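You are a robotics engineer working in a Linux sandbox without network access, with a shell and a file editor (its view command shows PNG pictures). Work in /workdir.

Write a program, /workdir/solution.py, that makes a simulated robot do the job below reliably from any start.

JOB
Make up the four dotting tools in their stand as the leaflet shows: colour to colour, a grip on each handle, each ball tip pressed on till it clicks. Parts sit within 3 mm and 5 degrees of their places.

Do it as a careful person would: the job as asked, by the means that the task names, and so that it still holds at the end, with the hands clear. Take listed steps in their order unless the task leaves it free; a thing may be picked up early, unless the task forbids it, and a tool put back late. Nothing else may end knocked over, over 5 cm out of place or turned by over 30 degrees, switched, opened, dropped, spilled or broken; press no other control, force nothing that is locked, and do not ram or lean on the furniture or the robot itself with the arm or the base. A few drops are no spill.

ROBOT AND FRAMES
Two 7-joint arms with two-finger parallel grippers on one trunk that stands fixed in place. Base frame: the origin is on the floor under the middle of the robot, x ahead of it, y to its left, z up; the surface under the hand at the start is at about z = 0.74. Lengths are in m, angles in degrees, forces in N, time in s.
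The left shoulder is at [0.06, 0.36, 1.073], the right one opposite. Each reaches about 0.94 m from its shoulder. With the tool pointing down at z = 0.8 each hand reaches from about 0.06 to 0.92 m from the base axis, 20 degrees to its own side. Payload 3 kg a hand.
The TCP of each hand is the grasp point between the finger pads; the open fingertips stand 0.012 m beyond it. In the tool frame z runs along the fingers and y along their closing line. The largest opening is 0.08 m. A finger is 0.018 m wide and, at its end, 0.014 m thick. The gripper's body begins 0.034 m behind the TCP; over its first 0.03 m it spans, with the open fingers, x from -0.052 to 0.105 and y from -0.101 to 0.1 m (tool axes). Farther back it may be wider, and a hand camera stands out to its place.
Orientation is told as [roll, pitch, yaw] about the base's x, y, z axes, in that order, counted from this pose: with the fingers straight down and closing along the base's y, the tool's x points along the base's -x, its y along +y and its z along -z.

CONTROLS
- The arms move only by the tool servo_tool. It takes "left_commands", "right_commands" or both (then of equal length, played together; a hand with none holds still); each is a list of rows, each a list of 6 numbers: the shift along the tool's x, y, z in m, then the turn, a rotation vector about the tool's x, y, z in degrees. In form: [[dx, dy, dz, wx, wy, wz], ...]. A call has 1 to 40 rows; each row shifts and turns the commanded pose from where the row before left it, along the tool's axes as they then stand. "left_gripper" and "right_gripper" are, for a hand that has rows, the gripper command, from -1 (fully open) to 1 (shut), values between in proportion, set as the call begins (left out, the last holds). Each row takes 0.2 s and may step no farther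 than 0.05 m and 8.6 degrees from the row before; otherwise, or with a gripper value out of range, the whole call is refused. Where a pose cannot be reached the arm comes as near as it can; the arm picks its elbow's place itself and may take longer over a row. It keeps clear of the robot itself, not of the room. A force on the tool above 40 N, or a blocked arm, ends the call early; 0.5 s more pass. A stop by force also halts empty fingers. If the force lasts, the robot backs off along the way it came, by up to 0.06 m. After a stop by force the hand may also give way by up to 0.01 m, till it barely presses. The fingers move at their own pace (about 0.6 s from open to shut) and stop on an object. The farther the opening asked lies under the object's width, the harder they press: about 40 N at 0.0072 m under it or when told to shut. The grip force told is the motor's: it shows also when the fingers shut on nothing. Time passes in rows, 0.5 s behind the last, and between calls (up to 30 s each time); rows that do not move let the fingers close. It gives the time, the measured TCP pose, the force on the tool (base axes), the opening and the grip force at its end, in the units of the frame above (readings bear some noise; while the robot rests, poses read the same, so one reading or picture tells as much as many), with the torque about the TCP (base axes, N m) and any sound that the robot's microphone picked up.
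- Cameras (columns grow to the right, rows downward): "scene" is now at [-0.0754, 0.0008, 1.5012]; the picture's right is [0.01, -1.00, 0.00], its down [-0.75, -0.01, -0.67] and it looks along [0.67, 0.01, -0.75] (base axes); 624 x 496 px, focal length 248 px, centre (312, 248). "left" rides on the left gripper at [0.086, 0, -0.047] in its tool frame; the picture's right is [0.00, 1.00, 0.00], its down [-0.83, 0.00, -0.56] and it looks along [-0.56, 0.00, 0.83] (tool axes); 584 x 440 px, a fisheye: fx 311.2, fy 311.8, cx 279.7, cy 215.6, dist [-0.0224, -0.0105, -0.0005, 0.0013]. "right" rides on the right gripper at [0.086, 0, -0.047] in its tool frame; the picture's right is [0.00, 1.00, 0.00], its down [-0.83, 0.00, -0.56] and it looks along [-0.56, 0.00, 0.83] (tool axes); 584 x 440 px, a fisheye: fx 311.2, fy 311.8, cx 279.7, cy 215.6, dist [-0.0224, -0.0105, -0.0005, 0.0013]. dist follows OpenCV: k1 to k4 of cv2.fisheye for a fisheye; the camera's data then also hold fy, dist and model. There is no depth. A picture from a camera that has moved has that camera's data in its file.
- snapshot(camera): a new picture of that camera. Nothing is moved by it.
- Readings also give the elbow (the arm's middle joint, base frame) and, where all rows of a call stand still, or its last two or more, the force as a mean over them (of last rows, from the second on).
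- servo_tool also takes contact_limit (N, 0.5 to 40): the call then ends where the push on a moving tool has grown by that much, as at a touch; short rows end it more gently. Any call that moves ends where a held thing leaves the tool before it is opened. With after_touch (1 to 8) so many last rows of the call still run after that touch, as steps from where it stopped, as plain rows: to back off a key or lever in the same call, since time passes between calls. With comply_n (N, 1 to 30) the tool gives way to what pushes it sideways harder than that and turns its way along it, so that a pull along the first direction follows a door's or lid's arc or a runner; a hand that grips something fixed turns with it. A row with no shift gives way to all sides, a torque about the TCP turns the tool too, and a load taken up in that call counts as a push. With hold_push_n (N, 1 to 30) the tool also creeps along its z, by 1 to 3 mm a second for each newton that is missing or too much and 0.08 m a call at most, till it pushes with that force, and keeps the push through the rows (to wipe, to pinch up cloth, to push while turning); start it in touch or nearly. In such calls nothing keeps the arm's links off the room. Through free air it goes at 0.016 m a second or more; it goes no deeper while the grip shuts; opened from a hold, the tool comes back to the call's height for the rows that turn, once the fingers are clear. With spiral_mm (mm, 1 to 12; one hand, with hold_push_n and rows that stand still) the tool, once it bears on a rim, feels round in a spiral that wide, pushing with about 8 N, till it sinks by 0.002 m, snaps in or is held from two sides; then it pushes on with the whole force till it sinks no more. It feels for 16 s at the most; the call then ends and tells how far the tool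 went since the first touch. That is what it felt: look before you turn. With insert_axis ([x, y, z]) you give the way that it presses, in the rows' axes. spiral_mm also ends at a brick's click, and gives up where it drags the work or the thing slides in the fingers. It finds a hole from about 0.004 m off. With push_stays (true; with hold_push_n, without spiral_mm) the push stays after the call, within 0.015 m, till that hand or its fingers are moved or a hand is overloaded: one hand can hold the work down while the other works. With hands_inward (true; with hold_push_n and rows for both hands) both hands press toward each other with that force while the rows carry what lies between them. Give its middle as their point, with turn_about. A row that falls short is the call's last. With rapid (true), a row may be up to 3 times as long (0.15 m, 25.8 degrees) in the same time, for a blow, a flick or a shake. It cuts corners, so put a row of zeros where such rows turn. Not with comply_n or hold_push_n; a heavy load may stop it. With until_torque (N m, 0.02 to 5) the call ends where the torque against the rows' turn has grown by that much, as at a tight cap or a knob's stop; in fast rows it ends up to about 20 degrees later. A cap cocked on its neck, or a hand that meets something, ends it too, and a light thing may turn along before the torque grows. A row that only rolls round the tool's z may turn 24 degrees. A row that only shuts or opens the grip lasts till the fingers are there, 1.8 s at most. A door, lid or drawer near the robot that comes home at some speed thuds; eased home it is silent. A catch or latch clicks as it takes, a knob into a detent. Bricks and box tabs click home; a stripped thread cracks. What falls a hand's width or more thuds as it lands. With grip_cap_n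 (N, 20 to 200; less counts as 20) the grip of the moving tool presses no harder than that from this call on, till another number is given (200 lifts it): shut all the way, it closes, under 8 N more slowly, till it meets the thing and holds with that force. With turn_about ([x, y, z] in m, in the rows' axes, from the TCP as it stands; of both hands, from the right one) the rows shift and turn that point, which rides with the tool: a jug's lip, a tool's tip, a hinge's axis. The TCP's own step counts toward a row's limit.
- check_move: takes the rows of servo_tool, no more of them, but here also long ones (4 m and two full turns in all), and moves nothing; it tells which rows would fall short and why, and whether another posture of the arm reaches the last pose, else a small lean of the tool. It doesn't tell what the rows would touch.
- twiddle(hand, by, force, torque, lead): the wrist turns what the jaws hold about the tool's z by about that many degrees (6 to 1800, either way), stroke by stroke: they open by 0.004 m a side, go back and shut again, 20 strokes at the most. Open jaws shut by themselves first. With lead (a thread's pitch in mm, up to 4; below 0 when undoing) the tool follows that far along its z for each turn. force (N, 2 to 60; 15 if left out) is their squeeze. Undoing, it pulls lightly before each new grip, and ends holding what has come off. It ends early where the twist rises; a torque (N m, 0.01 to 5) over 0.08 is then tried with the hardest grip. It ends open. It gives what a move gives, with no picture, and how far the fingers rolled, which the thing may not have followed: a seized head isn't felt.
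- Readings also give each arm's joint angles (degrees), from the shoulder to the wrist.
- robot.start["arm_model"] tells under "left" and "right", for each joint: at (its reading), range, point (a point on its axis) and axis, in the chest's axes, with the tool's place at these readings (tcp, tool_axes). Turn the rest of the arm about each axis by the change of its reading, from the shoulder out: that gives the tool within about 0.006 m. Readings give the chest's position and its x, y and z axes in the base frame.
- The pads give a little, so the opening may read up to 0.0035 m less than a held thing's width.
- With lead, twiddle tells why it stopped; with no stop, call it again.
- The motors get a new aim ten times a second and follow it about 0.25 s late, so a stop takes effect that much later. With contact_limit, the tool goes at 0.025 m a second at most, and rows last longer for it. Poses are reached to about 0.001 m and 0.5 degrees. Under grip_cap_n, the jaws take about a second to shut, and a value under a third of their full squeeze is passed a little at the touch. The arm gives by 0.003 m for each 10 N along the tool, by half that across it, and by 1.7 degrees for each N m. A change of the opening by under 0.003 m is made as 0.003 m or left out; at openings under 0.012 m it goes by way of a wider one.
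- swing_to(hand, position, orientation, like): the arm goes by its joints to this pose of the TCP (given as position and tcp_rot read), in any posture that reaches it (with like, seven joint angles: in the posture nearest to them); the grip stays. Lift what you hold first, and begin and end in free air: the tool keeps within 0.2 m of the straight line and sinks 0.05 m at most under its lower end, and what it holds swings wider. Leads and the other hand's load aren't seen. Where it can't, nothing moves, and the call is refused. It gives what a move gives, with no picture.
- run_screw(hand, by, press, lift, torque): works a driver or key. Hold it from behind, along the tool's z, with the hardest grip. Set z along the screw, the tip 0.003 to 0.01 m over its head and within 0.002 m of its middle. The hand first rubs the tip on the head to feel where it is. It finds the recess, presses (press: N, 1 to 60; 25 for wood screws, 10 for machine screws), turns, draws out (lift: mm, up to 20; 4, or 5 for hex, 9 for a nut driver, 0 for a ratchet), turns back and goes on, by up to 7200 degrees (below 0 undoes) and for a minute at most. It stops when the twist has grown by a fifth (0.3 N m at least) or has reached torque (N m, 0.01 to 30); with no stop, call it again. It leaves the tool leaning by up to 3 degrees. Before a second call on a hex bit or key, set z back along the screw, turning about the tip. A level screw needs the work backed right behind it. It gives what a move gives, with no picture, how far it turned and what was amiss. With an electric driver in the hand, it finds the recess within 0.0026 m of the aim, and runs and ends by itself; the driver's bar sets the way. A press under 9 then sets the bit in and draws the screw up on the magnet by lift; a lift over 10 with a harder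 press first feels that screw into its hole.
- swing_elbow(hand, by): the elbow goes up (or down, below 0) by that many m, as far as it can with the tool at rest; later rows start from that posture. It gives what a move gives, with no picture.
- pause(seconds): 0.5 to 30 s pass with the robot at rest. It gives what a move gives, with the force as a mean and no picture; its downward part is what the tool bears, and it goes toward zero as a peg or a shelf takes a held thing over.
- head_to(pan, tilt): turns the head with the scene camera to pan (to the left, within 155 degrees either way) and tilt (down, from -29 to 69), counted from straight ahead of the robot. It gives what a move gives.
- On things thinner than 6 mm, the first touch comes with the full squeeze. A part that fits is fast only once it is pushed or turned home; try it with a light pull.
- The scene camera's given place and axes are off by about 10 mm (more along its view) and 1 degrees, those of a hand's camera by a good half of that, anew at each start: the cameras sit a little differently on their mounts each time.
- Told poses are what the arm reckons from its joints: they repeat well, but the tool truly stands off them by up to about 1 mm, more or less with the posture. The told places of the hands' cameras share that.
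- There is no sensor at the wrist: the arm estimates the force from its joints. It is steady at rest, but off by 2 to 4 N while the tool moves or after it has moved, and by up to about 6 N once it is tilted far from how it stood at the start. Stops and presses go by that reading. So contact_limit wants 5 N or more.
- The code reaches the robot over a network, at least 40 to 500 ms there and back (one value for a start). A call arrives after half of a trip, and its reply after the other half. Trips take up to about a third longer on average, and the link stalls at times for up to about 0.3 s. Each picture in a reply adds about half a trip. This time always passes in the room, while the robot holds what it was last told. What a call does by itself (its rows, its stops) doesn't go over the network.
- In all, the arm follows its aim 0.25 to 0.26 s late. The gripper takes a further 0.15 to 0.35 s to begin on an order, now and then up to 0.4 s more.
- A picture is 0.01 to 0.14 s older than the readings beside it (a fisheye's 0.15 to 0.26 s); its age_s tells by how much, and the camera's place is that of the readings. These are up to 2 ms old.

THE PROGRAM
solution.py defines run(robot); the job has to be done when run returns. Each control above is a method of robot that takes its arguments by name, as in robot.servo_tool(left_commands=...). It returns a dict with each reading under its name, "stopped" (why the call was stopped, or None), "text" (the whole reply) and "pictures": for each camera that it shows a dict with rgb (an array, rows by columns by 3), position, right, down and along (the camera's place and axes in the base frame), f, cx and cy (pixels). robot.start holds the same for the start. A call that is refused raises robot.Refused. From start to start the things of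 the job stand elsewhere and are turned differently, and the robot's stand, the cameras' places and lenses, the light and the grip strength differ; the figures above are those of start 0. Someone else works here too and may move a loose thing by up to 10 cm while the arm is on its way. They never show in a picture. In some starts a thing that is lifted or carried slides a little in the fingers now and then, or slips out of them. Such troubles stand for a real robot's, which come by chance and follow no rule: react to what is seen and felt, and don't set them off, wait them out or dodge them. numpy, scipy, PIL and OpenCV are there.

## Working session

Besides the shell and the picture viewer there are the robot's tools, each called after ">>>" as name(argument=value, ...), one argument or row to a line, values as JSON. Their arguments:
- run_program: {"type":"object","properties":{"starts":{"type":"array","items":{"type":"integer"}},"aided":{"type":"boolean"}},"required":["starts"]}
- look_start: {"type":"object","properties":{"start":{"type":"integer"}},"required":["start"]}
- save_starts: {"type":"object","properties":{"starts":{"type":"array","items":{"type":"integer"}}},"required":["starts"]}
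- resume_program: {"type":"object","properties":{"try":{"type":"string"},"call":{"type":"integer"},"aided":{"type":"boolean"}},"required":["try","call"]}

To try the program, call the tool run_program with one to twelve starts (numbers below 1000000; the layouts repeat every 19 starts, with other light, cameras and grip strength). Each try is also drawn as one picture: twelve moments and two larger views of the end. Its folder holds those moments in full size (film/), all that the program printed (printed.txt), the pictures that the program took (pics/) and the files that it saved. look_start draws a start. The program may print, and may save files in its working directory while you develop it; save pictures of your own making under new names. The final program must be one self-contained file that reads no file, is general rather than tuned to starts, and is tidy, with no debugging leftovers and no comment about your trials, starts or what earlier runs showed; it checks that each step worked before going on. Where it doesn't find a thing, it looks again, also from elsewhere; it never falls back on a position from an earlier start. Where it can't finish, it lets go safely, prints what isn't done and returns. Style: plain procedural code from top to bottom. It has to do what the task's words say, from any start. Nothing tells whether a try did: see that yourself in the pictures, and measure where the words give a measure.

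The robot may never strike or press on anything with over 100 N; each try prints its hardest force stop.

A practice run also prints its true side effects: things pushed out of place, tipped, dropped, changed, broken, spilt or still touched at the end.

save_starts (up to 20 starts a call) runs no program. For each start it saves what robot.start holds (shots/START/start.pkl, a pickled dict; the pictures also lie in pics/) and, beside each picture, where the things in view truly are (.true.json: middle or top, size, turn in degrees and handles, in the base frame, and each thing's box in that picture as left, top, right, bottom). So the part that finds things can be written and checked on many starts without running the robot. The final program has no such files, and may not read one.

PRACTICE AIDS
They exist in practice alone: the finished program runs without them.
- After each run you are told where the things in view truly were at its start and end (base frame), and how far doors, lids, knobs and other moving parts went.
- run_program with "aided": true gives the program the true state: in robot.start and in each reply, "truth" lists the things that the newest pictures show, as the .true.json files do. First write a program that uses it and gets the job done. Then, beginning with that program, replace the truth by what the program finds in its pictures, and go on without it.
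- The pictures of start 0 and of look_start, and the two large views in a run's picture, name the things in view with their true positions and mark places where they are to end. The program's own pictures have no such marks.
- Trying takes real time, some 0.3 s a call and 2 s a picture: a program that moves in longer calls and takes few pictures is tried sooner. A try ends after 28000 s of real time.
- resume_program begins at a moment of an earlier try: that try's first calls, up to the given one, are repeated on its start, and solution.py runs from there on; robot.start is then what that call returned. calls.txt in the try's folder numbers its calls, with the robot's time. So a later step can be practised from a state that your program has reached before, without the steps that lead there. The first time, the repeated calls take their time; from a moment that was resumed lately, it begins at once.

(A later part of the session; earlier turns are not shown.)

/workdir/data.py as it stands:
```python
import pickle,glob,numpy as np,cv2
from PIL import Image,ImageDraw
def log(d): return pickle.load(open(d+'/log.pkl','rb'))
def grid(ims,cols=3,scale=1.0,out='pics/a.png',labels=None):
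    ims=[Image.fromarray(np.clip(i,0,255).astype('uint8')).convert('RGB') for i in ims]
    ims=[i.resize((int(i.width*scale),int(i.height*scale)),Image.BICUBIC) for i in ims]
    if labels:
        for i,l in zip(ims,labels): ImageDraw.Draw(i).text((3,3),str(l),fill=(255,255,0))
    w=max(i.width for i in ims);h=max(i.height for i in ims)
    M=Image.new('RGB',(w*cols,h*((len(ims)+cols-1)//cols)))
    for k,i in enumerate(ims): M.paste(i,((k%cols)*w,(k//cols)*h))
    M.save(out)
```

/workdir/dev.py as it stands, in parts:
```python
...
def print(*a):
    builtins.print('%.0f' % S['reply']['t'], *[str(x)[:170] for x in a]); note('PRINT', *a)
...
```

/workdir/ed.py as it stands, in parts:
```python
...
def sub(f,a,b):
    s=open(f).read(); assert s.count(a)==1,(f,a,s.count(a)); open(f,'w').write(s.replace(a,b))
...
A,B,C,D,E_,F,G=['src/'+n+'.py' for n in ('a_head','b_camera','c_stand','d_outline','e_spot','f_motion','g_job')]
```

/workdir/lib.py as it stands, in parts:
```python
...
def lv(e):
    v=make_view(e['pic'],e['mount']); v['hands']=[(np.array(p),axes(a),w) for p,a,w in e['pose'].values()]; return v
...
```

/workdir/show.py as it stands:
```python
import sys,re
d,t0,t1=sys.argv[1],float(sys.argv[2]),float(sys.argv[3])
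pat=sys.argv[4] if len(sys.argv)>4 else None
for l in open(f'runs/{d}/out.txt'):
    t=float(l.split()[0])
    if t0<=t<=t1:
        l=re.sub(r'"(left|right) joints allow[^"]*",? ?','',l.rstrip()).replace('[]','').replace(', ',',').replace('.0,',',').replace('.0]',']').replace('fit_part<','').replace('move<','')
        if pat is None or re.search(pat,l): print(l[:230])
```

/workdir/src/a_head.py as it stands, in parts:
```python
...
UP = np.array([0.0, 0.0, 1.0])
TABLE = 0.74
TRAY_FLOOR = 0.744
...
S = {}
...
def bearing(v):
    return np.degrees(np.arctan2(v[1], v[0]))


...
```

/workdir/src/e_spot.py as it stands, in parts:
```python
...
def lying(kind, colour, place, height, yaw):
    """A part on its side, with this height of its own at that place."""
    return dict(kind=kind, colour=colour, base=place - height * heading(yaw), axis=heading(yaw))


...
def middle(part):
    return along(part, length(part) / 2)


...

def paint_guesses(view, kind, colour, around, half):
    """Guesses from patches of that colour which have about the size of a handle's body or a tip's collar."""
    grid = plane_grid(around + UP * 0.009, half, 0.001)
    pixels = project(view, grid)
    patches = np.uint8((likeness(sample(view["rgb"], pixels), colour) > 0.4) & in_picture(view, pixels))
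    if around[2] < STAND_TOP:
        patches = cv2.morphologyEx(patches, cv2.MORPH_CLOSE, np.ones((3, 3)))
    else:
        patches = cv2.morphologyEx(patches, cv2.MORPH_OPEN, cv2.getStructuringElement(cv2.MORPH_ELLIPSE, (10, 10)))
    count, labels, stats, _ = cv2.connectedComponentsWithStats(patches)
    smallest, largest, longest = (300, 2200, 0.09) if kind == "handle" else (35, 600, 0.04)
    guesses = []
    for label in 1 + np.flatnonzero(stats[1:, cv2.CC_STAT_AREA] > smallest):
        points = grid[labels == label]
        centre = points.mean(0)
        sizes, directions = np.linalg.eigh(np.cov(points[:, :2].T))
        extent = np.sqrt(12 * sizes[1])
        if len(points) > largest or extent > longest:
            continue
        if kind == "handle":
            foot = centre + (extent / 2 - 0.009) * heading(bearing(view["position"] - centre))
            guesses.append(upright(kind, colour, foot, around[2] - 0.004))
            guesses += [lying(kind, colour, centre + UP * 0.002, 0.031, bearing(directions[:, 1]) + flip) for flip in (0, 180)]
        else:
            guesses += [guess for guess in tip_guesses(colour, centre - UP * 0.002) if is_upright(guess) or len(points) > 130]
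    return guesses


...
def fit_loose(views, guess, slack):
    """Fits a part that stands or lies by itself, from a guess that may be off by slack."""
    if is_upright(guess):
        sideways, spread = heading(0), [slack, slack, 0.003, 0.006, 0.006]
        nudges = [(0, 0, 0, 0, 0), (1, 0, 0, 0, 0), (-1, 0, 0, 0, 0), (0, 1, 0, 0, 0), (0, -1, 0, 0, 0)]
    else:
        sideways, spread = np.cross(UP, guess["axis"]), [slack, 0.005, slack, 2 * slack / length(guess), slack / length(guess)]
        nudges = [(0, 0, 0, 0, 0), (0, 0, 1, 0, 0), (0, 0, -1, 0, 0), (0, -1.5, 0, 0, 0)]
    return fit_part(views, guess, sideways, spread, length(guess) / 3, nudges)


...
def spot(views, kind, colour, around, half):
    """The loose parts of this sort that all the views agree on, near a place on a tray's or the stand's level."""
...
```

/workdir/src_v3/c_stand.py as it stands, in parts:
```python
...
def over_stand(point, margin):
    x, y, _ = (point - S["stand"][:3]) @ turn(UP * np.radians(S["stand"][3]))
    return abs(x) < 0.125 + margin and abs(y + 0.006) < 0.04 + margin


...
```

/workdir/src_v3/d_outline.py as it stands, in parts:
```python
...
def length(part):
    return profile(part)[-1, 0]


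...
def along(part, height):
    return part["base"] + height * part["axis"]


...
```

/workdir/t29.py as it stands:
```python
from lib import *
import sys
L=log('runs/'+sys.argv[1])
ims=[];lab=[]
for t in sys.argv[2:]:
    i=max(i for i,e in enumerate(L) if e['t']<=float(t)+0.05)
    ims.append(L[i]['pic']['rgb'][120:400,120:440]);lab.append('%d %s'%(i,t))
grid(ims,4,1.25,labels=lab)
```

```bash
cd /workdir; for s in 0 9 16; do echo == $s; grep -n "hand was stopped" runs/020_start$s/out.txt | cut -c1-200; done; python3 show.py 020_start0 560 596 '.' | tail -30
```

```text
== 0
756: 593.0 PRINT red grip: the left hand was stopped: stopped in row 4 (left hand): the force on the tool passed its limit at 40 N (the readings are from after the stop); the commanded pose is now the
958: 820.2 PRINT red grip: the left hand was stopped: stopped in row 3 (left hand): the force on the tool passed its limit at 40 N (the readings are from after the stop); the commanded pose is now the
== 9
== 16
 567.5 SPOT tip red 
 567.5 SPOT tip yellow 
 567.5 SPOT tip green 
 567.5 SPOT tip blue 
 567.5 CHOOSE_GRASP (inf,'left top 0.0 -252.0 0.0','grip grey base[608.2,97.3,737.6] axis[-0,-0,57.3] m=0.38 s=1.8')
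 567.5 SPOT grip grey [([936,-197,758],(0.38),True_)]
 567.5 SPOT handle red 
 567.5 SPOT handle yellow 
 567.5 SPOT handle green 
 567.5 SPOT handle blue 
 567.5 SPOT tip red 
 567.5 SPOT tip yellow 
 567.5 SPOT tip green 
 567.5 SPOT tip blue 
 567.5 CHOOSE_GRASP (inf,'left top 0.0 -252.0 0.0','grip grey base[935.7,-196.5,743.8] axis[0,-0,57.3] m=0.38 s=0.4')
 567.5 SPOT grip grey 
 567.5 SPOT handle red 
 567.5 SPOT handle yellow 
 567.5 SPOT handle green 
 567.5 SPOT handle blue 
 567.5 SPOT tip red 
 567.5 SPOT tip yellow 
 567.5 SPOT tip green 
 567.5 SPOT tip blue 
 567.5 CHOOSE_GRASP (6,'left top 30.0 -180.0 0.0','grip grey base[864.4,147.8,744.5] axis[-0,-0,57.3] m=0.33 s=2.2')
 591.6   servo l [865,147.4,905.9] [0.1,30,-179.8] j[2,53,18,73,-40,30,-140] F[0.7,0.1,-1.4] w29.6 travel<close_in<g 
 591.6 PIC 137 left close_in<g<pick_up<bring
 593.0   servo l [867.9,147.6,867.7] [1.2,31.1,-179.3] j[3,57,16,72,-41,26,-138] F[0.4,-0.9,0.8] w29.4 close_in<g<pick_up ['stopped in row 4 (left hand): the force on the tool passed its limit at 40 N (the readings are from after 
 593.0 PRINT red grip: the left hand was stopped: stopped in row 4 (left hand): the force on the tool passed its limit at 40 N (the readings are from after the stop); the commanded pose is now the measured one
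 595.2   pause r [520.6,-390.2,999.5] [0,0,0.2] j[15,-10,-18,141,-4,49,-1] F[-1.7,-2.5,-1.7] w29.9 recover<fit_on<fit_on<fit_on
```

```bash
cd /workdir; for s in 9 16; do echo == $s; grep -n "passed its limit" runs/020_start$s/out.txt | cut -c1-330; done; for s in 5 10 17 9 4 13 11 8 14 16; do echo == $s; python3 show.py 020_start$s 0 2000 'PRINT|DROPPING' | cut -c1-130 | uniq -f1 | tail -14; done
```

```text
== 9
971: 959.4   servo l [602.0, 159.1, 752.5] [0.0, 0.4, -30.0] j[16.0, 37.0, 4.0, 118.0, -6.0, 25.0, -6.0] F[1.2, 0.6, 1.8] w7.8 move<shift<set_down<bring ["left joints allow a turn about the tool's z of: [240.0, -170.0]", 'stopped in row 11 (left hand): the force on the tool passed its limit at 40 N (the readings are from after t
== 16
968: 849.5   servo r [627.8, -240.5, 752.9] [0.1, 0.1, 11.9] j[7.0, 38.0, 5.0, 118.0, -6.0, 25.0, 4.0] F[1.2, -1.2, -1.2] w30.1 move<shift<set_down<bring ["right joints allow a turn about the tool's z of: [160.0, -250.0]", 'stopped in row 11 (right hand): the force on the tool passed its limit at 40 N (the readings are from afte
== 5
  87.2 DROPPING ('handle','blue') [737.7,12.2,960.4]
  88.5 PRINT blue handle: the right hand did not get there
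 141.5 PRINT blue handle: the handle is no longer where it was seen
 600.2 PRINT green grip: the grip is no longer where it was seen
 634.9 DROPPING ('grip','green') [604.7,-211.7,843.6]
 638.3 PRINT green grip: DROP
 754.1 DROPPING ('grip','red') [662.5,-308.7,835.5]
 757.7 PRINT red grip: DROP
 913.3 DROPPING ('tip','red') [626.3,47,930]
 916.9 PRINT red tip: DROP
1064.3 PRINT Not done: blue handle,blue grip,blue tip
== 10
 162.3 DROPPING ('handle','green') [711.8,-13.4,963.1]
 165.9 PRINT green handle: DROP
 202.6 PRINT green handle: the handle is no longer where it was seen
 665.0 DROPPING ('grip','blue') [678.7,-149.7,930]
 668.8 PRINT blue grip: DROP
 834.4 DROPPING ('tip','blue') [632.7,-397.5,910.7]
 838.0 PRINT blue tip: DROP
 872.1 PRINT blue tip: the fingers missed the tip
1098.0 DROPPING ('tip','red') [620.3,-201.8,930]
1101.8 PRINT red tip: DROP
1193.1 PRINT Not done: green handle,green grip,green tip
== 17
 179.0 PRINT green handle: DROP
 211.5 PRINT green handle: the fingers missed the handle
 363.5 DROPPING ('handle','yellow') [706.4,-5.8,962.8]
 367.0 PRINT yellow handle: DROP
 404.8 PRINT yellow handle: the handle is not between the fingers
 507.7 PRINT yellow handle: the handle is no longer where it was seen
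 753.0 DROPPING ('handle','red') [651.9,298.1,930]
 756.7 PRINT red handle: DROP
 909.0 DROPPING ('grip','green') [727.9,-116.9,930]
 910.4 PRINT green grip: the right hand did not get there
1112.8 PRINT green tip: the right hand did not get there
1173.7 DROPPING ('tip','red') [708.5,-167.7,930]
1178.4 PRINT red tip: DROP
1316.1 PRINT Not done: yellow handle,yellow grip,yellow tip
== 9
  83.2 PRINT red handle: DROP
 183.5 PRINT red handle: no handle was found that a hand can take
 503.9 PRINT yellow handle: the fingers missed the handle
 589.5 DROPPING ('handle','yellow') [659,-36.7,930]
 593.1 PRINT yellow handle: DROP
 734.9 PRINT green handle: the fingers missed the handle
 895.9 DROPPING ('handle','green') [683.5,33.7,959]
 899.7 PRINT green handle: DROP
1089.4 DROPPING ('handle','blue') [631.1,34.7,960.8]
1093.2 PRINT blue handle: DROP
1257.3 DROPPING ('grip','green') [646.7,-111.8,930]
1261.3 PRINT green grip: DROP
1342.7 DROPPING ('grip','blue') [629.8,25.1,930]
1346.5 PRINT blue grip: DROP
== 4
 333.8 DROPPING ('handle','red') [741.1,-188.6,960.8]
 338.2 PRINT red handle: DROP
 434.8 PRINT red handle: no handle was found that a hand can take
 754.7 PRINT blue grip: the grip is no longer where it was seen
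 840.2 DROPPING ('grip','green') [584.9,-298.2,874.6]
 844.4 PRINT green grip: DROP
1009.0 DROPPING ('grip','yellow') [624.2,-273.2,930]
1013.2 PRINT yellow grip: DROP
1155.7 PRINT green tip: the hand met something beside the tip
1249.8 PRINT green tip: the left hand was stopped: stopped in row 4 (left hand): the held thing left the tool; the commanded pose 
== 13
 403.7 DROPPING ('grip','blue') [675.9,-144.6,930]
 407.2 PRINT blue grip: DROP
 437.9 PRINT blue grip: the fingers missed the grip
 459.3 PRINT blue grip: the right hand was stopped: stopped in row 3 (right hand): the held thing left the tool; the commanded pos
 480.6 PRINT blue grip: the hand met something beside the grip
 530.6 PRINT green grip: the hand met something beside the grip
 667.8 PRINT yellow grip: the hand met something beside the grip
 693.7 PRINT yellow grip: the grip is not between the fingers
 764.3 DROPPING ('grip','red') [747.9,-185.8,930]
 768.2 PRINT red grip: DROP
 890.3 DROPPING ('tip','yellow') [691.1,-289.6,872.5]
 893.9 PRINT yellow tip: DROP
1006.7 PRINT yellow tip: the tip is not between the fingers
1137.1 PRINT Not done: green grip,green tip,blue grip,blue tip
== 11
 212.4 DROPPING ('handle','yellow') [670.7,-41.3,961.6]
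 215.7 PRINT yellow handle: DROP
 362.9 PRINT blue grip: the right hand did not get there
 414.3 DROPPING ('grip','green') [712.4,-56.5,930]
 417.8 PRINT green grip: DROP
 469.5 PRINT green grip: the hand met something beside the grip
 555.3 DROPPING ('grip','yellow') [683.6,-105.2,930]
 558.9 PRINT yellow grip: DROP
 605.8 PRINT yellow grip: the hand met something beside the grip
 777.4 PRINT red grip: no grip was found that a hand can take
1123.9 PRINT blue tip: no tip was found that a hand can take
1246.6 DROPPING ('tip','blue') [727.2,-100.5,930]
1250.0 PRINT blue tip: DROP
== 8
  86.9 DROPPING ('handle','blue') [616.9,20.2,960.2]
  90.3 PRINT blue handle: DROP
 259.6 DROPPING ('handle','yellow') [558.9,168.8,930]
 263.0 PRINT yellow handle: DROP
 412.0 DROPPING ('grip','blue') [637.4,-13.5,930]
 415.6 PRINT blue grip: DROP
 621.8 DROPPING ('tip','blue') [638.5,-96.2,930]
 625.6 PRINT blue tip: DROP
 757.1 DROPPING ('tip','green') [611.7,-50.8,930]
 760.7 PRINT green tip: DROP
 867.9 PRINT green tip: no tip was found that a hand can take
1234.6 DROPPING ('tip','yellow') [589.3,-81,930]
1238.0 PRINT yellow tip: DROP
1326.8 PRINT yellow tip: the tip is no longer where it was seen
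== 14
 149.6 PRINT The left arm cannot be parked: it found no way there; nothing moved
 314.0 DROPPING ('grip','red') [733.5,-124.2,930]
 318.0 PRINT red grip: DROP
 388.7 PRINT red grip: the grip is no longer where it was seen
 611.0 DROPPING ('grip','green') [620.5,-221.7,845.5]
 614.6 PRINT green grip: DROP
 708.3 DROPPING ('grip','blue') [624.8,28.4,980]
 711.8 PRINT blue grip: DROP
 810.4 PRINT blue grip: no grip was found that a hand can take
 921.1 PRINT blue grip: the grip is no longer where it was seen
1157.0 PRINT red tip: the right hand did not get there
1254.2 DROPPING ('tip','green') [683,-65.3,930]
1257.6 PRINT green tip: DROP
== 16
 137.3 PRINT red handle: the fingers missed the handle
 471.2 DROPPING ('grip','red') [726.6,-267.5,832.2]
 474.7 PRINT red grip: DROP
 627.6 PRINT yellow grip: the right hand did not get there
 720.6 DROPPING ('grip','blue') [658.5,-39,930]
 724.1 PRINT blue grip: DROP
 827.8 DROPPING ('tip','yellow') [779.2,-89.2,930]
 829.1 PRINT yellow tip: the right hand did not get there
 929.9 PRINT yellow tip: no tip was found that a hand can take
1207.8 PRINT yellow tip: the tip is no longer where it was seen
1244.5 DROPPING ('tip','green') [750.5,-141,930]
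1248.2 PRINT green tip: DROP
1354.0 DROPPING ('tip','blue') [659.7,-39.5,930]
1357.4 PRINT blue tip: DROP
```

```bash
cd /workdir; grep -h "shift<set_down" runs/01[1-9]*/out.txt runs/020*/out.txt | sed -E 's/j\[[^]]*\]//; s/"(left|right) joints allow[^"]*",? ?//' | cut -c1-250 | awk '{print}' | head -40; sed -n 965,973p runs/020_start9/out.txt | cut -c1-250
```

```text
 776.0   servo r [636.8, -60.8, 755.0] [0.0, 27.2, 29.8]  F[0.2, -1.4, 1.9] w12.9 move<shift<set_down<fit_on []
  77.4   servo l [642.2, -60.3, 752.3] [0.1, -0.1, 0.0]  F[1.9, -0.9, 0.5] w11.5 move<shift<set_down<bring ["stopped in row 7 (left hand): the force on the tool changed by as much as was asked; the commanded pose now lies on the row's line, as far al
 182.7   servo l [642.0, -61.0, 752.4] [0.2, 0.0, 0.2]  F[1.3, -0.9, 0.6] w11.8 move<shift<set_down<bring ["stopped in row 7 (left hand): the force on the tool changed by as much as was asked; the commanded pose now lies on the row's line, as far alo
 449.5   servo r [663.1, -59.2, 773.7] [0.0, -3.0, 24.2]  F[1.9, -0.9, 3.2] w16.6 move<shift<set_down<bring ['hardest press of base, trunk or arm so far: 63 N', "stopped in row 4 (right hand): the force on the tool changed by as much as was asked; th
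 493.1   servo r [681.7, 59.6, 761.0] [-0.4, 0.4, 36.0]  F[1.3, -2.0, 3.6] w16.8 move<shift<set_down<bring ['hardest press of base, trunk or arm so far: 63 N', "stopped in row 7 (right hand): the force on the tool changed by as much as was asked; the
 727.0   servo r [681.3, -60.4, 760.2] [-0.3, 0.4, 23.8]  F[0.1, -1.2, 1.9] w17.0 move<shift<set_down<bring ['hardest press of base, trunk or arm so far: 63 N', "stopped in row 7 (right hand): the force on the tool changed by as much as was asked; th
 811.7   servo r [698.8, -19.7, 754.3] [0.1, -0.1, 29.9]  F[-0.4, -1.3, 3.6] w13.2 move<shift<set_down<bring ['hardest press of base, trunk or arm so far: 63 N', "stopped in row 7 (right hand): the force on the tool changed by as much as was asked; t
  84.2   servo l [682.9, -19.5, 752.6] [0.1, 0.0, 0.2]  F[0.6, -0.4, 0.6] w11.8 move<shift<set_down<bring ["stopped in row 11 (left hand): the force on the tool changed by as much as was asked; the commanded pose now lies on the row's line, as far al
 214.5   servo l [685.6, -80.3, 752.3] [0.0, 0.0, 0.2]  F[0.6, -1.1, 0.2] w11.8 move<shift<set_down<bring ["stopped in row 11 (left hand): the force on the tool changed by as much as was asked; the commanded pose now lies on the row's line, as far al
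 477.2   servo r [664.7, -59.6, 752.1] [-0.1, 0.1, 0.2]  F[0.2, -1.4, 3.4] w11.8 move<shift<set_down<fit_on ["stopped in row 11 (right hand): the force on the tool changed by as much as was asked; the commanded pose now lies on the row's line, as far
 710.1   servo l [843.6, 240.0, 752.4] [-0.1, 0.0, 0.3]  F[1.6, 0.7, 0.6] w11.8 move<shift<set_down<fit_on ["stopped in row 11 (left hand): the force on the tool changed by as much as was asked; the commanded pose now lies on the row's line, as far a
 821.3   servo r [701.9, 18.3, 760.3] [-0.1, 0.5, 29.6]  F[1.3, -2.2, 3.5] w17.0 move<shift<set_down<bring ["stopped in row 11 (right hand): the force on the tool changed by as much as was asked; the commanded pose now lies on the row's line, as far 
 993.2   servo r [700.4, 19.9, 756.5] [0.1, 9.3, -47.9]  F[0.9, 0.1, 3.2] w13.2 move<shift<set_down<bring ["stopped in row 12 (right hand): the force on the tool changed by as much as was asked; the commanded pose now lies on the row's line, as far a
 276.4   servo l [579.6, 0.3, 752.6] [0.3, 0.0, 0.2]  F[1.8, -0.1, 1.6] w11.6 move<shift<set_down<fit_on ["stopped in row 10 (left hand): the force on the tool changed by as much as was asked; the commanded pose now lies on the row's line, as far alo
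 511.4   servo l [559.2, 240.3, 752.3] [-0.2, 0.0, 0.2]  F[3.3, 0.7, 0.8] w11.6 move<shift<set_down<fit_on ['stopped in row 11 (left hand): the force on the tool passed its limit at 40 N (the readings are from after the stop); the commanded pose is n
 735.6   servo l [559.7, -100.2, 752.0] [0.0, 0.0, 0.2]  F[1.6, 0.9, 0.8] w11.6 move<shift<set_down<fit_on ["stopped in row 11 (left hand): the force on the tool changed by as much as was asked; the commanded pose now lies on the row's line, as far a
 990.1   servo l [759.8, 139.9, 761.2] [0.0, 0.3, -0.2]  F[1.9, -0.6, 0.4] w11.9 move<shift<set_down<fit_on ["stopped in row 8 (left hand): the force on the tool changed by as much as was asked; the commanded pose now lies on the row's line, as far a
  71.0   servo l [683.1, 19.4, 752.2] [-0.1, 0.1, 0.1]  F[0.9, -1.5, -0.7] w11.8 move<shift<set_down<bring ["stopped in row 11 (left hand): the force on the tool changed by as much as was asked; the commanded pose now lies on the row's line, as far a
 166.7   servo l [684.2, -19.7, 752.3] [0.1, -0.1, 0.1]  F[-0.6, -2.7, 1.4] w11.6 move<shift<set_down<bring ["stopped in row 11 (left hand): the force on the tool changed by as much as was asked; the commanded pose now lies on the row's line, as far 
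 400.1   servo r [721.5, -61.5, 827.0] [0.4, 33.0, 108.2]  F[0.4, 1.3, 1.9] w8.5 move<shift<set_down<bring []
 421.4   servo r [721.3, -58.9, 826.9] [0.4, 33.0, -60.0]  F[0.5, 1.2, 1.3] w8.5 move<shift<set_down<bring []
 444.4   servo r [722.3, -60.8, 827.7] [0.7, 33.2, 138.1]  F[-0.2, 2.4, 2.3] w8.5 move<shift<set_down<bring []
 467.1   servo r [722.9, -58.9, 827.0] [0.3, 33.2, -90.0]  F[1.0, -0.5, 0.5] w8.5 move<shift<set_down<bring []
 490.9   servo r [723.6, -61.3, 827.4] [0.4, 33.4, 168.2]  F[-0.1, -0.4, 2.0] w8.5 move<shift<set_down<fit_on []
 364.2   servo r [636.5, -117.9, 771.6] [0.1, 0.6, 23.8]  F[-0.6, 0.3, 2.9] w16.7 move<shift<set_down<bring ["stopped in row 10 (right hand): the force on the tool changed by as much as was asked; the commanded pose now lies on the row's line, as far
 938.9   servo r [520.1, -58.6, 752.5] [0.0, 0.0, 105.0]  F[-2.9, -2.2, 0.6] w12.7 move<shift<set_down<bring ["stopped in row 12 (right hand): the force on the tool changed by as much as was asked; the commanded pose now lies on the row's line, as fa
 551.9   servo r [699.6, -79.5, 753.2] [0.0, -0.2, 90.2]  F[-0.9, -1.2, -1.6] w29.2 move<shift<set_down<bring ["stopped in row 11 (right hand): the force on the tool changed by as much as was asked; the commanded pose now lies on the row's line, as f
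 818.1   servo r [697.6, -77.2, 753.0] [0.0, 0.0, 89.9]  F[0.2, -0.6, -2.3] w45.4 move<shift<set_down<bring ["stopped in row 11 (right hand): the force on the tool changed by as much as was asked; the commanded pose now lies on the row's line, as far
 884.0   servo l [658.8, -80.3, 760.7] [-0.1, 4.0, -35.9]  F[-1.4, -1.1, 1.0] w13.0 move<shift<set_down<bring ["stopped in row 11 (left hand): the force on the tool changed by as much as was asked; the commanded pose now lies on the row's line, as fa
1030.9   servo r [699.0, -84.0, 753.8] [-0.2, 0.1, 90.1]  F[-1.0, 0.7, -2.2] w41.0 move<shift<set_down<bring ["stopped in row 11 (right hand): the force on the tool changed by as much as was asked; the commanded pose now lies on the row's line, as fa
1198.3   servo r [694.6, -79.8, 757.4] [-0.1, 0.0, 179.8]  F[0.4, -0.3, -1.3] w13.0 move<shift<set_down<bring ["stopped in row 9 (right hand): the force on the tool changed by as much as was asked; the commanded pose now lies on the row's line, as fa
1355.7   servo r [555.2, -75.1, 752.0] [0.0, 0.1, 105.2]  F[-0.9, 2.4, -0.5] w12.8 move<shift<set_down<bring ["stopped in row 11 (right hand): the force on the tool changed by as much as was asked; the commanded pose now lies on the row's line, as fa
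1549.1   servo r [560.8, -79.5, 755.8] [-0.2, 0.0, 29.8]  F[-0.7, 0.7, -0.1] w45.2 move<shift<set_down<bring ["stopped in row 10 (right hand): the force on the tool changed by as much as was asked; the commanded pose now lies on the row's line, as fa
 429.8   servo r [558.5, 56.8, 754.3] [0.0, 0.1, 59.7]  F[-1.6, 0.6, 4.1] w29.3 move<shift<set_down<bring ["stopped in row 10 (right hand): the force on the tool changed by as much as was asked; the commanded pose now lies on the row's line, as far a
  92.3   servo l [832.3, 231.8, 752.2] [0.2, 0.0, -164.9]  F[0.6, -0.5, 0.5] w7.9 move<shift<set_down<bring ["stopped in row 12 (left hand): the force on the tool changed by as much as was asked; the commanded pose now lies on the row's line, as far 
 176.8   servo l [832.1, 231.2, 754.2] [-0.1, -0.1, -165.0]  F[0.8, 1.6, 2.8] w7.9 move<shift<set_down<bring ["stopped in row 11 (left hand): the force on the tool changed by as much as was asked; the commanded pose now lies on the row's line, as far
1484.7   servo r [700.1, -21.4, 760.9] [0.0, -2.3, 29.8]  F[1.1, -0.3, 2.3] w17.0 move<shift<set_down<bring ["stopped in row 11 (right hand): the force on the tool changed by as much as was asked; the commanded pose now lies on the row's line, as far
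1762.8   servo l [699.2, 19.7, 762.7] [0.2, 0.8, -30.0]  F[1.1, 1.4, 0.2] w17.0 move<shift<set_down<bring ["stopped in row 11 (left hand): the force on the tool changed by as much as was asked; the commanded pose now lies on the row's line, as far al
 667.7   servo l [638.4, -100.6, 764.3] [0.2, 9.2, 29.9]  F[1.0, 0.3, 0.4] w16.8 move<shift<set_down<bring ["stopped in row 10 (left hand): the force on the tool changed by as much as was asked; the commanded pose now lies on the row's line, as far a
 937.7   servo l [576.0, 241.7, 764.4] [-0.4, -10.7, -72.0]  F[1.2, 0.7, 0.6] w13.0 move<shift<set_down<bring ["stopped in row 10 (left hand): the force on the tool changed by as much as was asked; the commanded pose now lies on the row's line, as fa
 951.7 PIC 174 left lookouts<lookouts<free_spot<set_down
 951.7 TRUTH held err [0.5, 0.9, 0.1] tilt 105
 951.7 PIC 175 left set_down<bring<fit_on<fit_on
 951.7 TRUTH held err [0.5, -0.1, 0.1] tilt 105
 951.7 CHECK_HOLD handle green base[92.4, 0.5, 5.3] axis[-57.3, -0.1, 0.7] m=0.70 s=0.6 slid 0.0
 956.4   servo l [601.3, 159.1, 779.1] [0.1, 0.4, -30.0] j[16.0, 34.0, 4.0, 120.0, -5.0, 28.0, -6.0] F[-0.6, 1.7, 1.8] w7.8 move<travel<set_down<bring ["left joints allow a turn about the tool's z of: [240.0, -170.0]"]
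 959.4   servo l [602.0, 159.1, 752.5] [0.0, 0.4, -30.0] j[16.0, 37.0, 4.0, 118.0, -6.0, 25.0, -6.0] F[1.2, 0.6, 1.8] w7.8 move<shift<set_down<bring ["left joints allow a turn about the tool's z of: [240.0, -170.0]", 'stopped in row 11 (left hand): t
 961.1   servo l [601.9, 159.1, 752.5] [0.0, 0.4, -29.9] j[16.0, 37.0, 4.0, 118.0, -6.0, 25.0, -6.0] F[1.0, 0.7, 1.7] w30.0 move<set_jaws<let_go<set_down ["left joints allow a turn about the tool's z of: [240.0, -170.0]"]
 962.9   servo l [601.5, 159.6, 813.0] [0.0, 0.4, -29.9] j[15.0, 29.0, 5.0, 121.0, -5.0, 31.0, -6.0] F[-0.2, 1.0, 0.6] w30.0 move<let_go<set_down<bring ["left joints allow a turn about the tool's z of: [240.0, -160.0]"]
```

```bash
cd /workdir; cat > t36.py <<'E'
from lib import *
import sys
for d,t,name in [('020_start5',141.5,'blue handle'),('020_start10',202.6,'green handle'),('020_start17',507.7,'yellow handle'),('020_start17',404.8,'yellow handle'),('020_start9',183,'red handle'),('020_start4',434,'red handle')]:
    L=log('runs/'+d)
    for e in [e for e in L if e['t']<=t][::-1]:
        c=[x for x in e['truth'] if name.split()[0] in x['name'] and 'handle' in x['name'] and 'tray' not in x['name']]
        if c:
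            print(d,e['t'],e['tag'],c[0]['centre'],c[0]['tilt'],c[0]['yaw'],'stand',e['stand']);break
E
python3 t36.py; python3 show.py 020_start5 88 142 'SPOT handle blue|CHOOSE|CLOSE|PRINT|PIC'; python3 show.py 020_start10 165 203 'SPOT handle green|CHOOSE|CLOSE|PRINT|PIC';python3 t29.py 020_start5 120 139 141.5 
```

```text
020_start5 141.5 close_in<g<pick_up<bring [0.73, 0.126, 0.766] 118 -162.0 stand [  0.7    0.06   0.78 341.44]
020_start10 202.6 close_in<g<pick_up<bring [0.726, 0.058, 0.766] 66 -165.0 stand [  0.69  -0.     0.78 340.21]
020_start17 507.7 close_in<g<pick_up<bring [0.643, 0.038, 0.764] 69 -148.0 stand [ 0.74  0.02  0.78 44.54]
020_start17 404.8 take<take<pick_up<bring [0.643, 0.038, 0.764] 69 -148.0 stand [ 0.74  0.02  0.78 44.56]
020_start9 181.0 lookouts<lookouts<sightings_of<pick_up [0.702, 0.253, 0.752] 90 124.0 stand [  0.72   0.05   0.78 176.18]
020_start4 432.1 lookouts<lookouts<sightings_of<pick_up [0.815, -0.114, 0.747] 90 179.0 stand [ 0.76 -0.14  0.78 97.76]
  88.5 PRINT blue handle: the right hand did not get there
 100.2 PIC 22 right lookouts<lookouts<free_spot<set_down
 102.1 PIC 23 right lookouts<lookouts<free_spot<set_down
 102.1 PIC 24 right set_down<bring<fit_on<fit_on
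 116.3 PIC 25 right lookouts<lookouts<sightings_of<pick_up
 118.4 PIC 26 right lookouts<lookouts<sightings_of<pick_up
 118.4 SPOT handle blue [([741,90,757],(0.43),False_)]
 118.4 SPOT handle blue 
 126.0 PIC 27 left lookouts<lookouts<sightings_of<pick_up
 127.9 PIC 28 left lookouts<lookouts<sightings_of<pick_up
 127.9 SPOT handle blue [([736,115,757],(0.4),False_)]
 130.6 PIC 29 left lookouts<lookouts<sightings_of<pick_up
 132.6 PIC 30 left lookouts<lookouts<sightings_of<pick_up
 132.6 SPOT handle blue [([730,88,759],(0.48),False_)]
 132.6 SPOT handle blue 
 132.6 CHOOSE_GRASP (4.1,'left side 0.0 -91.87 -0.16','handle blue base[731.5,138.1,759.1] axis[-1.9,-57.3,0.2] m=0.48 s=2.7')
 139.8 PIC 31 left close_in<g<pick_up<bring
 141.5 PIC 32 left close_in<g<pick_up<bring
 141.5 PRINT blue handle: the handle is no longer where it was seen
 165.9 PRINT green handle: DROP
 180.1 PIC 36 right view_stand_from<views_of_hole<fit_on<fit_on
 183.5 PIC 37 right view_stand_from<views_of_hole<fit_on<fit_on
 187.6 PIC 38 right lookouts<lookouts<sightings_of<pick_up
 189.6 PIC 39 right lookouts<lookouts<sightings_of<pick_up
 189.6 SPOT handle green [([735,53,750],(0.49),False_)]
 189.6 SPOT handle green 
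 189.6 CHOOSE_GRASP (0.5,'left side 0.0 -70.82 0.0','handle green base[718.4,100.8,749.3] axis[18.8,-54.1,0.4] m=0.49 s=0.3')
 200.4 PIC 40 left close_in<g<pick_up<bring
 202.6 PIC 41 left close_in<g<pick_up<bring
 202.6 PRINT green handle: the handle is no longer where it was seen
```

View /workdir/pics/a.png

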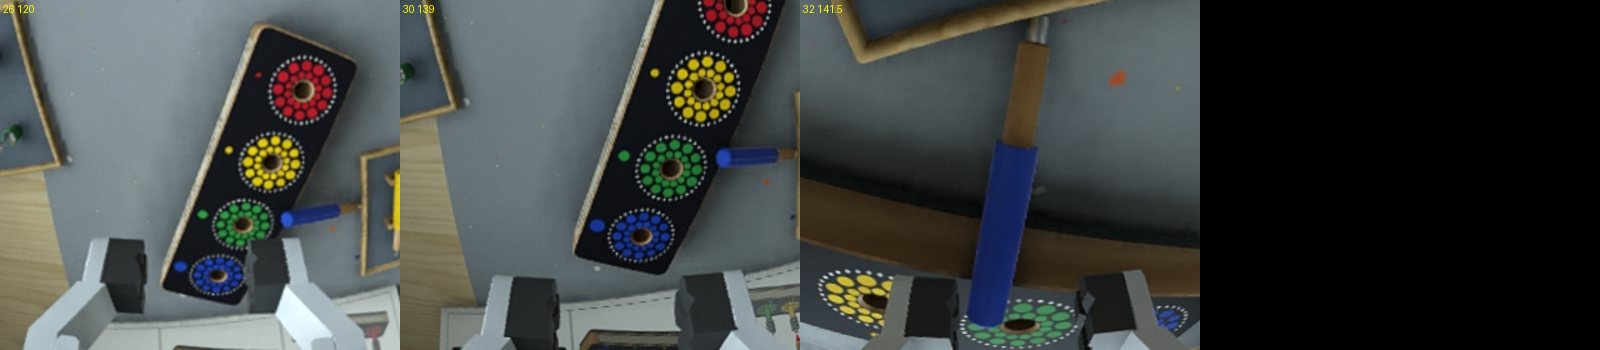

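```bash
cd /workdir; cat ed.py; cat > e1.py <<'E'
from ed import *
sub(E_,'''def paint_guesses(view, kind, colour, around, half):''','''def leaning(view, handle, lean):
    """A lying handle raised along the line of sight, so that it leans by that many degrees with one end on the table."""
    axis = handle["axis"] * np.cos(np.radians(lean)) + UP * np.sin(np.radians(lean))
    level = TABLE + 0.006 + max(0.031 * axis[2], (0.031 - length(handle)) * axis[2])
    sight = along(handle, 0.031) - view["position"]
    return dict(handle, base=view["position"] + sight * (level - view["position"][2]) / sight[2] - 0.031 * axis, axis=axis)


def paint_guesses(view, kind, colour, around, half):''')
sub(E_,'''            guesses += [lying(kind, colour, centre + UP * 0.002, 0.031, bearing(directions[:, 1]) + flip) for flip in (0, 180)]
''','''            flat = [lying(kind, colour, centre + UP * 0.002, 0.031, bearing(directions[:, 1]) + flip) for flip in (0, 180)]
            guesses += flat + [leaning(view, handle, lean) for handle in flat for lean in (-25, 25) if over_stand(centre, 0.07)]
''')
sub(E_,'''        sideways, spread = np.cross(UP, guess["axis"]), [slack, 0.005, slack, 2 * slack / length(guess), slack / length(guess)]
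''','''        lean = slack / length(guess) * (1 + 5 * abs(guess["axis"][2]))
        sideways, spread = np.cross(UP, guess["axis"]), [slack, 0.005, slack, 1.9 * slack / length(guess) + 0.1 * lean, lean]
''')
E
python3 e1.py; cat > t37.py <<'E'
from lib import *
import sys
for d,t0,t1,c in [('020_start5',116,133,'blue'),('020_start10',186,300,'green'),('020_start17',370,500,'yellow')]:
    L=log('runs/'+d);I=[i for i,e in enumerate(L) if t0<=e['t']<=t1 and 'sightings_of' in e['tag']]
    for i in I[1::2]:
        V=[lv(L[i-1]),lv(L[i])];S.update(stand=L[i]['stand'],fitted=L[i]['fitted'],failed=[])
        near=np.array(L[i]['pose'][L[i]['hand']][0]);near[2]=TRAY_FLOOR
        for p in spot(V,'handle',c,near,0.24): print(d,i,middle(p)*1000,'tilt %.0f yaw %.0f m %.2f'%(np.degrees(np.arccos(p['axis'][2])),bearing(p['axis'])+90,p['match']))
E
python3 t37.py
```

```text
import re
def sub(f,a,b):
    s=open(f).read(); assert s.count(a)==1,(f,a,s.count(a)); open(f,'w').write(s.replace(a,b))
def subfn(f,name,new):
    s=open(f).read(); m=re.search(r'^def %s\(.*?(?=^\n\n(def |# ---)|\Z)'%name,s,re.S|re.M); assert m,name
    new=new.strip('\n')
    open(f,'w').write(s[:m.start()]+(new+'\n'+s[m.end():] if new else s[m.end()+2:]))
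A,B,C,D,E_,F,G=['src/'+n+'.py' for n in ('a_head','b_camera','c_stand','d_outline','e_spot','f_motion','g_job')]
020_start5 26 [729.82 124.48 766.36] tilt 110 yaw 177 m 0.55
020_start5 28 [729.47 124.55 765.28] tilt 111 yaw 172 m 0.69
020_start5 28 [827.83  -1.08 747.7 ] tilt 90 yaw 49 m 0.33
020_start5 30 [728.89 124.8  764.76] tilt 118 yaw 167 m 0.71
020_start10 39 [726.4   55.93 764.66] tilt 66 yaw 7 m 0.72
020_start10 45 [725.53  56.37 765.84] tilt 65 yaw 7 m 0.79
020_start10 47 [725.63  56.55 765.78] tilt 66 yaw 8 m 0.86
020_start10 49 [726.72  56.16 764.49] tilt 66 yaw 7 m 0.74
020_start10 51 [725.62  56.65 765.23] tilt 65 yaw 7 m 0.83
020_start10 53 [726.69  56.89 764.04] tilt 66 yaw 7 m 0.66
020_start10 57 [736.11  53.9  760.98] tilt 77 yaw 25 m 0.76
020_start17 79 [642.63  36.82 764.75] tilt 68 yaw 43 m 0.75
020_start17 86 [641.92  36.01 763.98] tilt 67 yaw 43 m 0.76
020_start17 88 [641.89  34.38 761.24] tilt 69 yaw 43 m 0.69
020_start17 90 [641.86  36.04 763.8 ] tilt 68 yaw 43 m 0.73
020_start17 92 [642.02  35.84 763.26] tilt 68 yaw 43 m 0.78
020_start17 94 [642.33  35.02 762.67] tilt 70 yaw 43 m 0.69
020_start17 96 [642.76  36.98 763.3 ] tilt 69 yaw 43 m 0.69
020_start17 98 [650.11  42.5  750.62] tilt 91 yaw 57 m 0.50
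```

```bash
cd /workdir; cat > e2.py <<'E'
from ed import *
sub(E_,'1.9 * slack / length(guess) + 0.1 * lean, lean]','2 * slack / length(guess), lean]')
E
python3 e2.py; python3 t37.py | head -12; python3 show.py 020_start13 1006 1140 'press_home|PRINT|SHOWS|FIT |=====|snap|CHECK_HOLD|HEIGHT' | cut -c1-200
```

```text
020_start5 26 [736.4   93.36 770.06] tilt 74 yaw 1 m 0.49
020_start5 28 [729.21 124.75 765.57] tilt 111 yaw 173 m 0.67
020_start5 28 [827.8   -1.06 747.73] tilt 90 yaw 49 m 0.33
020_start5 30 [728.9  124.81 764.72] tilt 118 yaw 167 m 0.71
020_start10 39 [726.44  55.98 764.53] tilt 66 yaw 7 m 0.72
020_start10 45 [725.54  56.37 765.83] tilt 65 yaw 7 m 0.79
020_start10 47 [725.63  56.55 765.79] tilt 66 yaw 8 m 0.86
020_start10 49 [726.75  56.16 764.43] tilt 66 yaw 7 m 0.74
020_start10 51 [725.62  56.64 765.22] tilt 65 yaw 7 m 0.83
020_start10 53 [726.7   56.98 763.95] tilt 66 yaw 7 m 0.66
020_start10 57 [736.79  54.01 760.73] tilt 78 yaw 26 m 0.75
020_start17 79 [642.63  36.82 764.73] tilt 68 yaw 43 m 0.75
1006.7 FIT fit_loose<take<take n3 tip yellow base[667.7,-73.5,742.5] axis[50.1,-27.6,2.7] m=0.49 s=0.3 d[0.2,-0.1,-0.4]
1006.7 FIT fit_still<take<take n1 tip yellow base[667.6,-73.7,742.5] axis[50.1,-27.6,2.7] m=0.18 s=0.5 d[-0.1,-0.2,0]
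1006.7 PRINT yellow tip: the tip is not between the fingers
1039.7 FIT fit_loose<take<take n3 tip yellow base[665.5,-72.2,746.5] axis[50.4,-27.2,2.3] m=0.44 s=0.9 d[-0.6,0.3,1]
1039.7 FIT fit_still<take<take n1 tip yellow base[665.7,-72.4,746.9] axis[50.4,-27.2,2.3] m=0.30 s=0.9 d[0.1,-0.1,0.3]
1042.5 CHECK_HOLD tip yellow base[-4,-0.3,7.8] axis[-57.3,-0,0.1] m=0.64 s=0.8 slid -2.8
1047.9 CHECK_HOLD tip yellow base[-4.2,0.3,9.5] axis[-57.3,-0,-0.5] m=0.57 s=0.8 slid -2.9
1053.1 FIT hand_over<bring<fit_on n1 tip yellow base[621.1,31.9,990.6] axis[-0,-9.6,56.5] m=0.53 s=0.8 d[0.4,1.6,-1.5]
1054.5 FIT hand_over<bring<fit_on n2 tip yellow base[620.8,32.5,989.9] axis[-0,-10.2,56.4] m=0.55 s=1.0 d[-0.2,0.6,-0.7]
1055.9 FIT hand_over<bring<fit_on n3 tip yellow base[620.8,33,989.6] axis[-0.1,-10.6,56.3] m=0.56 s=0.7 d[-0,0.5,-0.3]
1060.3 CHECK_HOLD tip yellow base[-0.3,-0.4,21.2] axis[0.8,-0,-57.3] m=0.67 s=0.7 slid -0.1
1070.1 CHECK_HOLD tip yellow base[-0.5,-0.5,20.7] axis[1.1,-0,-57.3] m=0.68 s=0.5 slid -0.6
1071.8 CHECK_HOLD tip yellow base[-0.5,-0.8,20.7] axis[1.1,-0,-57.3] m=0.67 s=0.3 slid -0.6
1071.8 FIT fit_in_stand<line_up<seat n2 grip grey base[790.1,-55.9,811.6] axis[-0,0.1,57.3] m=0.59 s=1.2 d[0.5,0.5,0.2]
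1073.1 HEIGHT_OVER_SEAT 12.9
1074.6   servo r [790,-54.6,869.1] [0.2,1,24] j[25,63,-4,48,4,70,-3] F[-0.2,0.1,0.7] w12.8 shift<press_home<seat ["stopped in row 4 (right hand): the force on the tool changed by as much as was asked;
1074.6 HEIGHT_OVER_SEAT 7.0
1083.5   servo r [792.2,-53.6,865.1] [0,1.4,24] j[25,66,-4,44,4,72,-2] F[-0.2,-0.5,-0.2] w12.8 feel_for_hole<press_home<seat ['the right tool went since the first touch: [0.0024,0.0017,-0.0034]','hear
1086.5 FIT fit_in_stand<shows_seated<g n1 tip yellow base[789.8,-55.8,843.8] axis[0.1,-0.1,57.3] m=0.53 s=0.7 d[0.1,0.2,1.6]
1086.5 SHOWS_SEATED True
1086.5 ===== tip red
1101.5 FIT fit_loose<take<take n3 tip red base[679.9,-338.6,746.2] axis[-0.1,-0,57.3] m=0.44 s=0.2 d[0.1,0,0.2]
1101.5 FIT fit_still<take<take n1 tip red base[680.1,-338.5,746.2] axis[-0.1,-0.1,57.3] m=0.48 s=0.4 d[0.1,0.1,0]
1104.5 CHECK_HOLD tip red base[-3.2,-0.5,16.2] axis[10.4,0,-56.3] m=0.70 s=1.8 slid 0.7
1110.5 CHECK_HOLD tip red base[-3.1,0.5,17.2] axis[10.1,0,-56.4] m=0.65 s=1.5 slid 1.6
1112.2 CHECK_HOLD tip red base[-2.8,0.7,17.5] axis[10.1,0,-56.4] m=0.64 s=1.4 slid 1.9
1112.2 FIT fit_in_stand<line_up<seat n2 grip grey base[805.2,-114.2,812.2] axis[0,0,57.3] m=0.60 s=0.5 d[0.2,0.3,0]
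1114.5 HEIGHT_OVER_SEAT 13.1
1116.2   servo r [806.1,-113.4,863.6] [0.1,9.8,150.2] j[12,55,11,66,-21,54,-120] F[-0.7,-0.4,-1.2] w13.1 shift<press_home<seat ["stopped in row 5 (right hand): the force on the tool changed by as much
1116.2 HEIGHT_OVER_SEAT 3.7
1117.2   servo r [805.3,-112.9,863.6] [0,9.9,150.1] j[12,55,11,67,-21,54,-120] F[-0.7,-0.6,1.6] w13.1 shift<press_home<seat 
1118.2   servo r [805.8,-112.7,863.5] [0,10,150.1] j[12,55,11,67,-21,54,-120] F[-0.7,-0.5,3.3] w13.1 shift<press_home<seat 
1119.1   servo r [805.4,-112.9,863.3] [-0.1,10.1,150.1] j[12,55,11,67,-21,53,-120] F[0,-0.4,5.6] w13.1 shift<press_home<seat 
1120.1   servo r [805.8,-113,862.5] [-0.2,10.1,150.1] j[12,55,11,67,-21,53,-120] F[-0.3,-0.4,8.2] w13.1 shift<press_home<seat 
1121.1   servo r [806.5,-112.2,862] [-0.2,10.2,150.1] j[12,55,11,67,-21,53,-120] F[-0.2,-0.2,10] w13.1 shift<press_home<seat 
1122.0   servo r [805.7,-112.3,858.2] [-0.1,10.1,150.2] j[12,56,11,67,-21,53,-120] F[0.2,0.5,7.8] w13.1 shift<press_home<seat ['heard: snap']
1125.2 FIT fit_in_stand<shows_seated<g n1 tip red base[805,-114.4,844.2] axis[-0.1,-0.2,57.3] m=0.53 s=0.8 d[-0.2,-0.4,0.8]
1125.2 SHOWS_SEATED True
1137.1 PRINT Not done: green grip,green tip,blue grip,blue tip
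```

```bash
cd /workdir; grep -n "1083.5\|1085\|1086.5" runs/020_start13/out.txt | cut -c1-700; python3 - <<'E'
from lib import *
L=log('runs/020_start13')
for e in L:
    if e['t']>1070:
        print(e['t'],e['tag'][:30],[(x['name'],x['centre'],x['tilt']) for x in e['truth'] if 'yellow' in x['name'] and 'paint' not in x['name']])
E
python3 t29.py 020_start13 1071.8 1086.5 1112.2 1125.2; echo; grep -h "FIT fit_part<fit_in_stand<shows_seated.* tip" runs/01[13]*/out.txt | sed -E 's/.* d\[[^,]*, [^,]*, ([^]]*)\].*/\1/' | sort -n | tr '\n' ' '
```

```text
1277:1083.5   servo r [792.2, -53.6, 865.1] [0.0, 1.4, 24.0] j[25.0, 66.0, -4.0, 44.0, 4.0, 72.0, -2.0] F[-0.2, -0.5, -0.2] w12.8 move<feel_for_hole<press_home<seat ["right joints allow a turn about the tool's z of: [130.0, -210.0]", 'the right tool went since the first touch: [0.0024, 0.0017, -0.0034]', 'heard: snap', 'stopped in row 3 (right hand): it sank and bears again, or is held from two sides; the commanded pose is now the measured one']
1279:1086.5   servo r [792.5, -53.1, 924.6] [0.0, 1.4, 24.0] j[24.0, 63.0, -4.0, 41.0, 4.0, 78.0, -2.0] F[1.7, 0.0, 0.4] w29.9 move<let_go<seat<seat ["right joints allow a turn about the tool's z of: [130.0, -210.0]"]
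1280:1086.5 PIC 211 right seat<seat<bring<fit_on
1281:1086.5 FIT_STAND [782.2, -27.0, 778.2] 104.57 n=73
1282:1086.5 FIT fit_part<fit_in_stand<shows_seated<g n1 tip yellow base[789.8, -55.8, 843.8] axis[0.1, -0.1, 57.3] m=0.53 s=0.7 d[0.1, 0.2, 1.6]
1283:1086.5 SHOWS_SEATED True
1284:1086.5 ===== tip red
1070.1 line_up<seat<seat<bring [('yellow tool handle', [0.789, -0.055, 0.8], 0), ('yellow ball tip', [0.79, -0.056, 0.917], 1)]
1071.8 line_up<seat<seat<bring [('yellow tool handle', [0.789, -0.055, 0.8], 0), ('yellow ball tip', [0.79, -0.055, 0.888], 1)]
1086.5 seat<seat<bring<fit_on [('yellow tool handle', [0.789, -0.055, 0.8], 0), ('yellow ball tip', [0.788, -0.055, 0.863], 2)]
1090.5 lookouts<lookouts<sightings_of [('yellow tool handle', [0.789, -0.055, 0.8], 0), ('yellow ball tip', [0.788, -0.055, 0.863], 2)]
1092.5 lookouts<lookouts<sightings_of [('yellow tool handle', [0.789, -0.055, 0.8], 0), ('yellow ball tip', [0.788, -0.055, 0.863], 2)]
1095.7 close_in<g<pick_up<bring [('yellow tool handle', [0.789, -0.055, 0.8], 0), ('yellow ball tip', [0.788, -0.055, 0.863], 2)]
1097.3 close_in<g<pick_up<bring [('yellow tool handle', [0.789, -0.055, 0.8], 0), ('yellow ball tip', [0.788, -0.055, 0.863], 2)]
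1101.5 take<take<pick_up<bring [('yellow tool handle', [0.789, -0.055, 0.8], 0), ('yellow ball tip', [0.788, -0.055, 0.863], 2)]
1104.5 take<take<pick_up<bring [('yellow tool handle', [0.789, -0.055, 0.8], 0), ('yellow ball tip', [0.788, -0.055, 0.863], 2)]
1110.5 line_up<seat<seat<bring [('yellow tool handle', [0.789, -0.055, 0.8], 0), ('yellow ball tip', [0.788, -0.055, 0.863], 2)]
1112.2 line_up<seat<seat<bring [('yellow tool handle', [0.789, -0.055, 0.8], 0), ('yellow ball tip', [0.788, -0.055, 0.863], 2)]
1125.2 seat<seat<bring<fit_on [('yellow tool handle', [0.789, -0.055, 0.8], 0), ('yellow ball tip', [0.788, -0.055, 0.863], 2)]

-0.7 -0.7 -0.6 -0.4 -0.4 -0.3 -0.3 -0.3 -0.2 -0.2 -0.1 -0.1 -0.1 -0.1 0.0 0.1 0.1 0.1 0.1 0.1 0.1 0.1 0.1 0.1 0.1 0.1 0.2 0.2 0.2 0.2 0.2 0.2 0.2 0.3 0.3 0.3 0.3 0.3 0.3 0.4 0.4 0.4 0.4 0.4 0.4 0.5 0.5 0.5 0.6 0.6 0.7 0.7 0.7 0.7 0.7 0.7 0.7 0.8 0.8 0.9 0.9 0.9 1.0 1.0 1.0 1.0 1.0 1.0 1.0 1.0 1.1 1.1 1.1 1.1 1.1 1.2 1.2 1.2 1.3 1.3 1.3 1.3 1.4 1.5 1.5 1.6 1.8 2.0 2.0 
```

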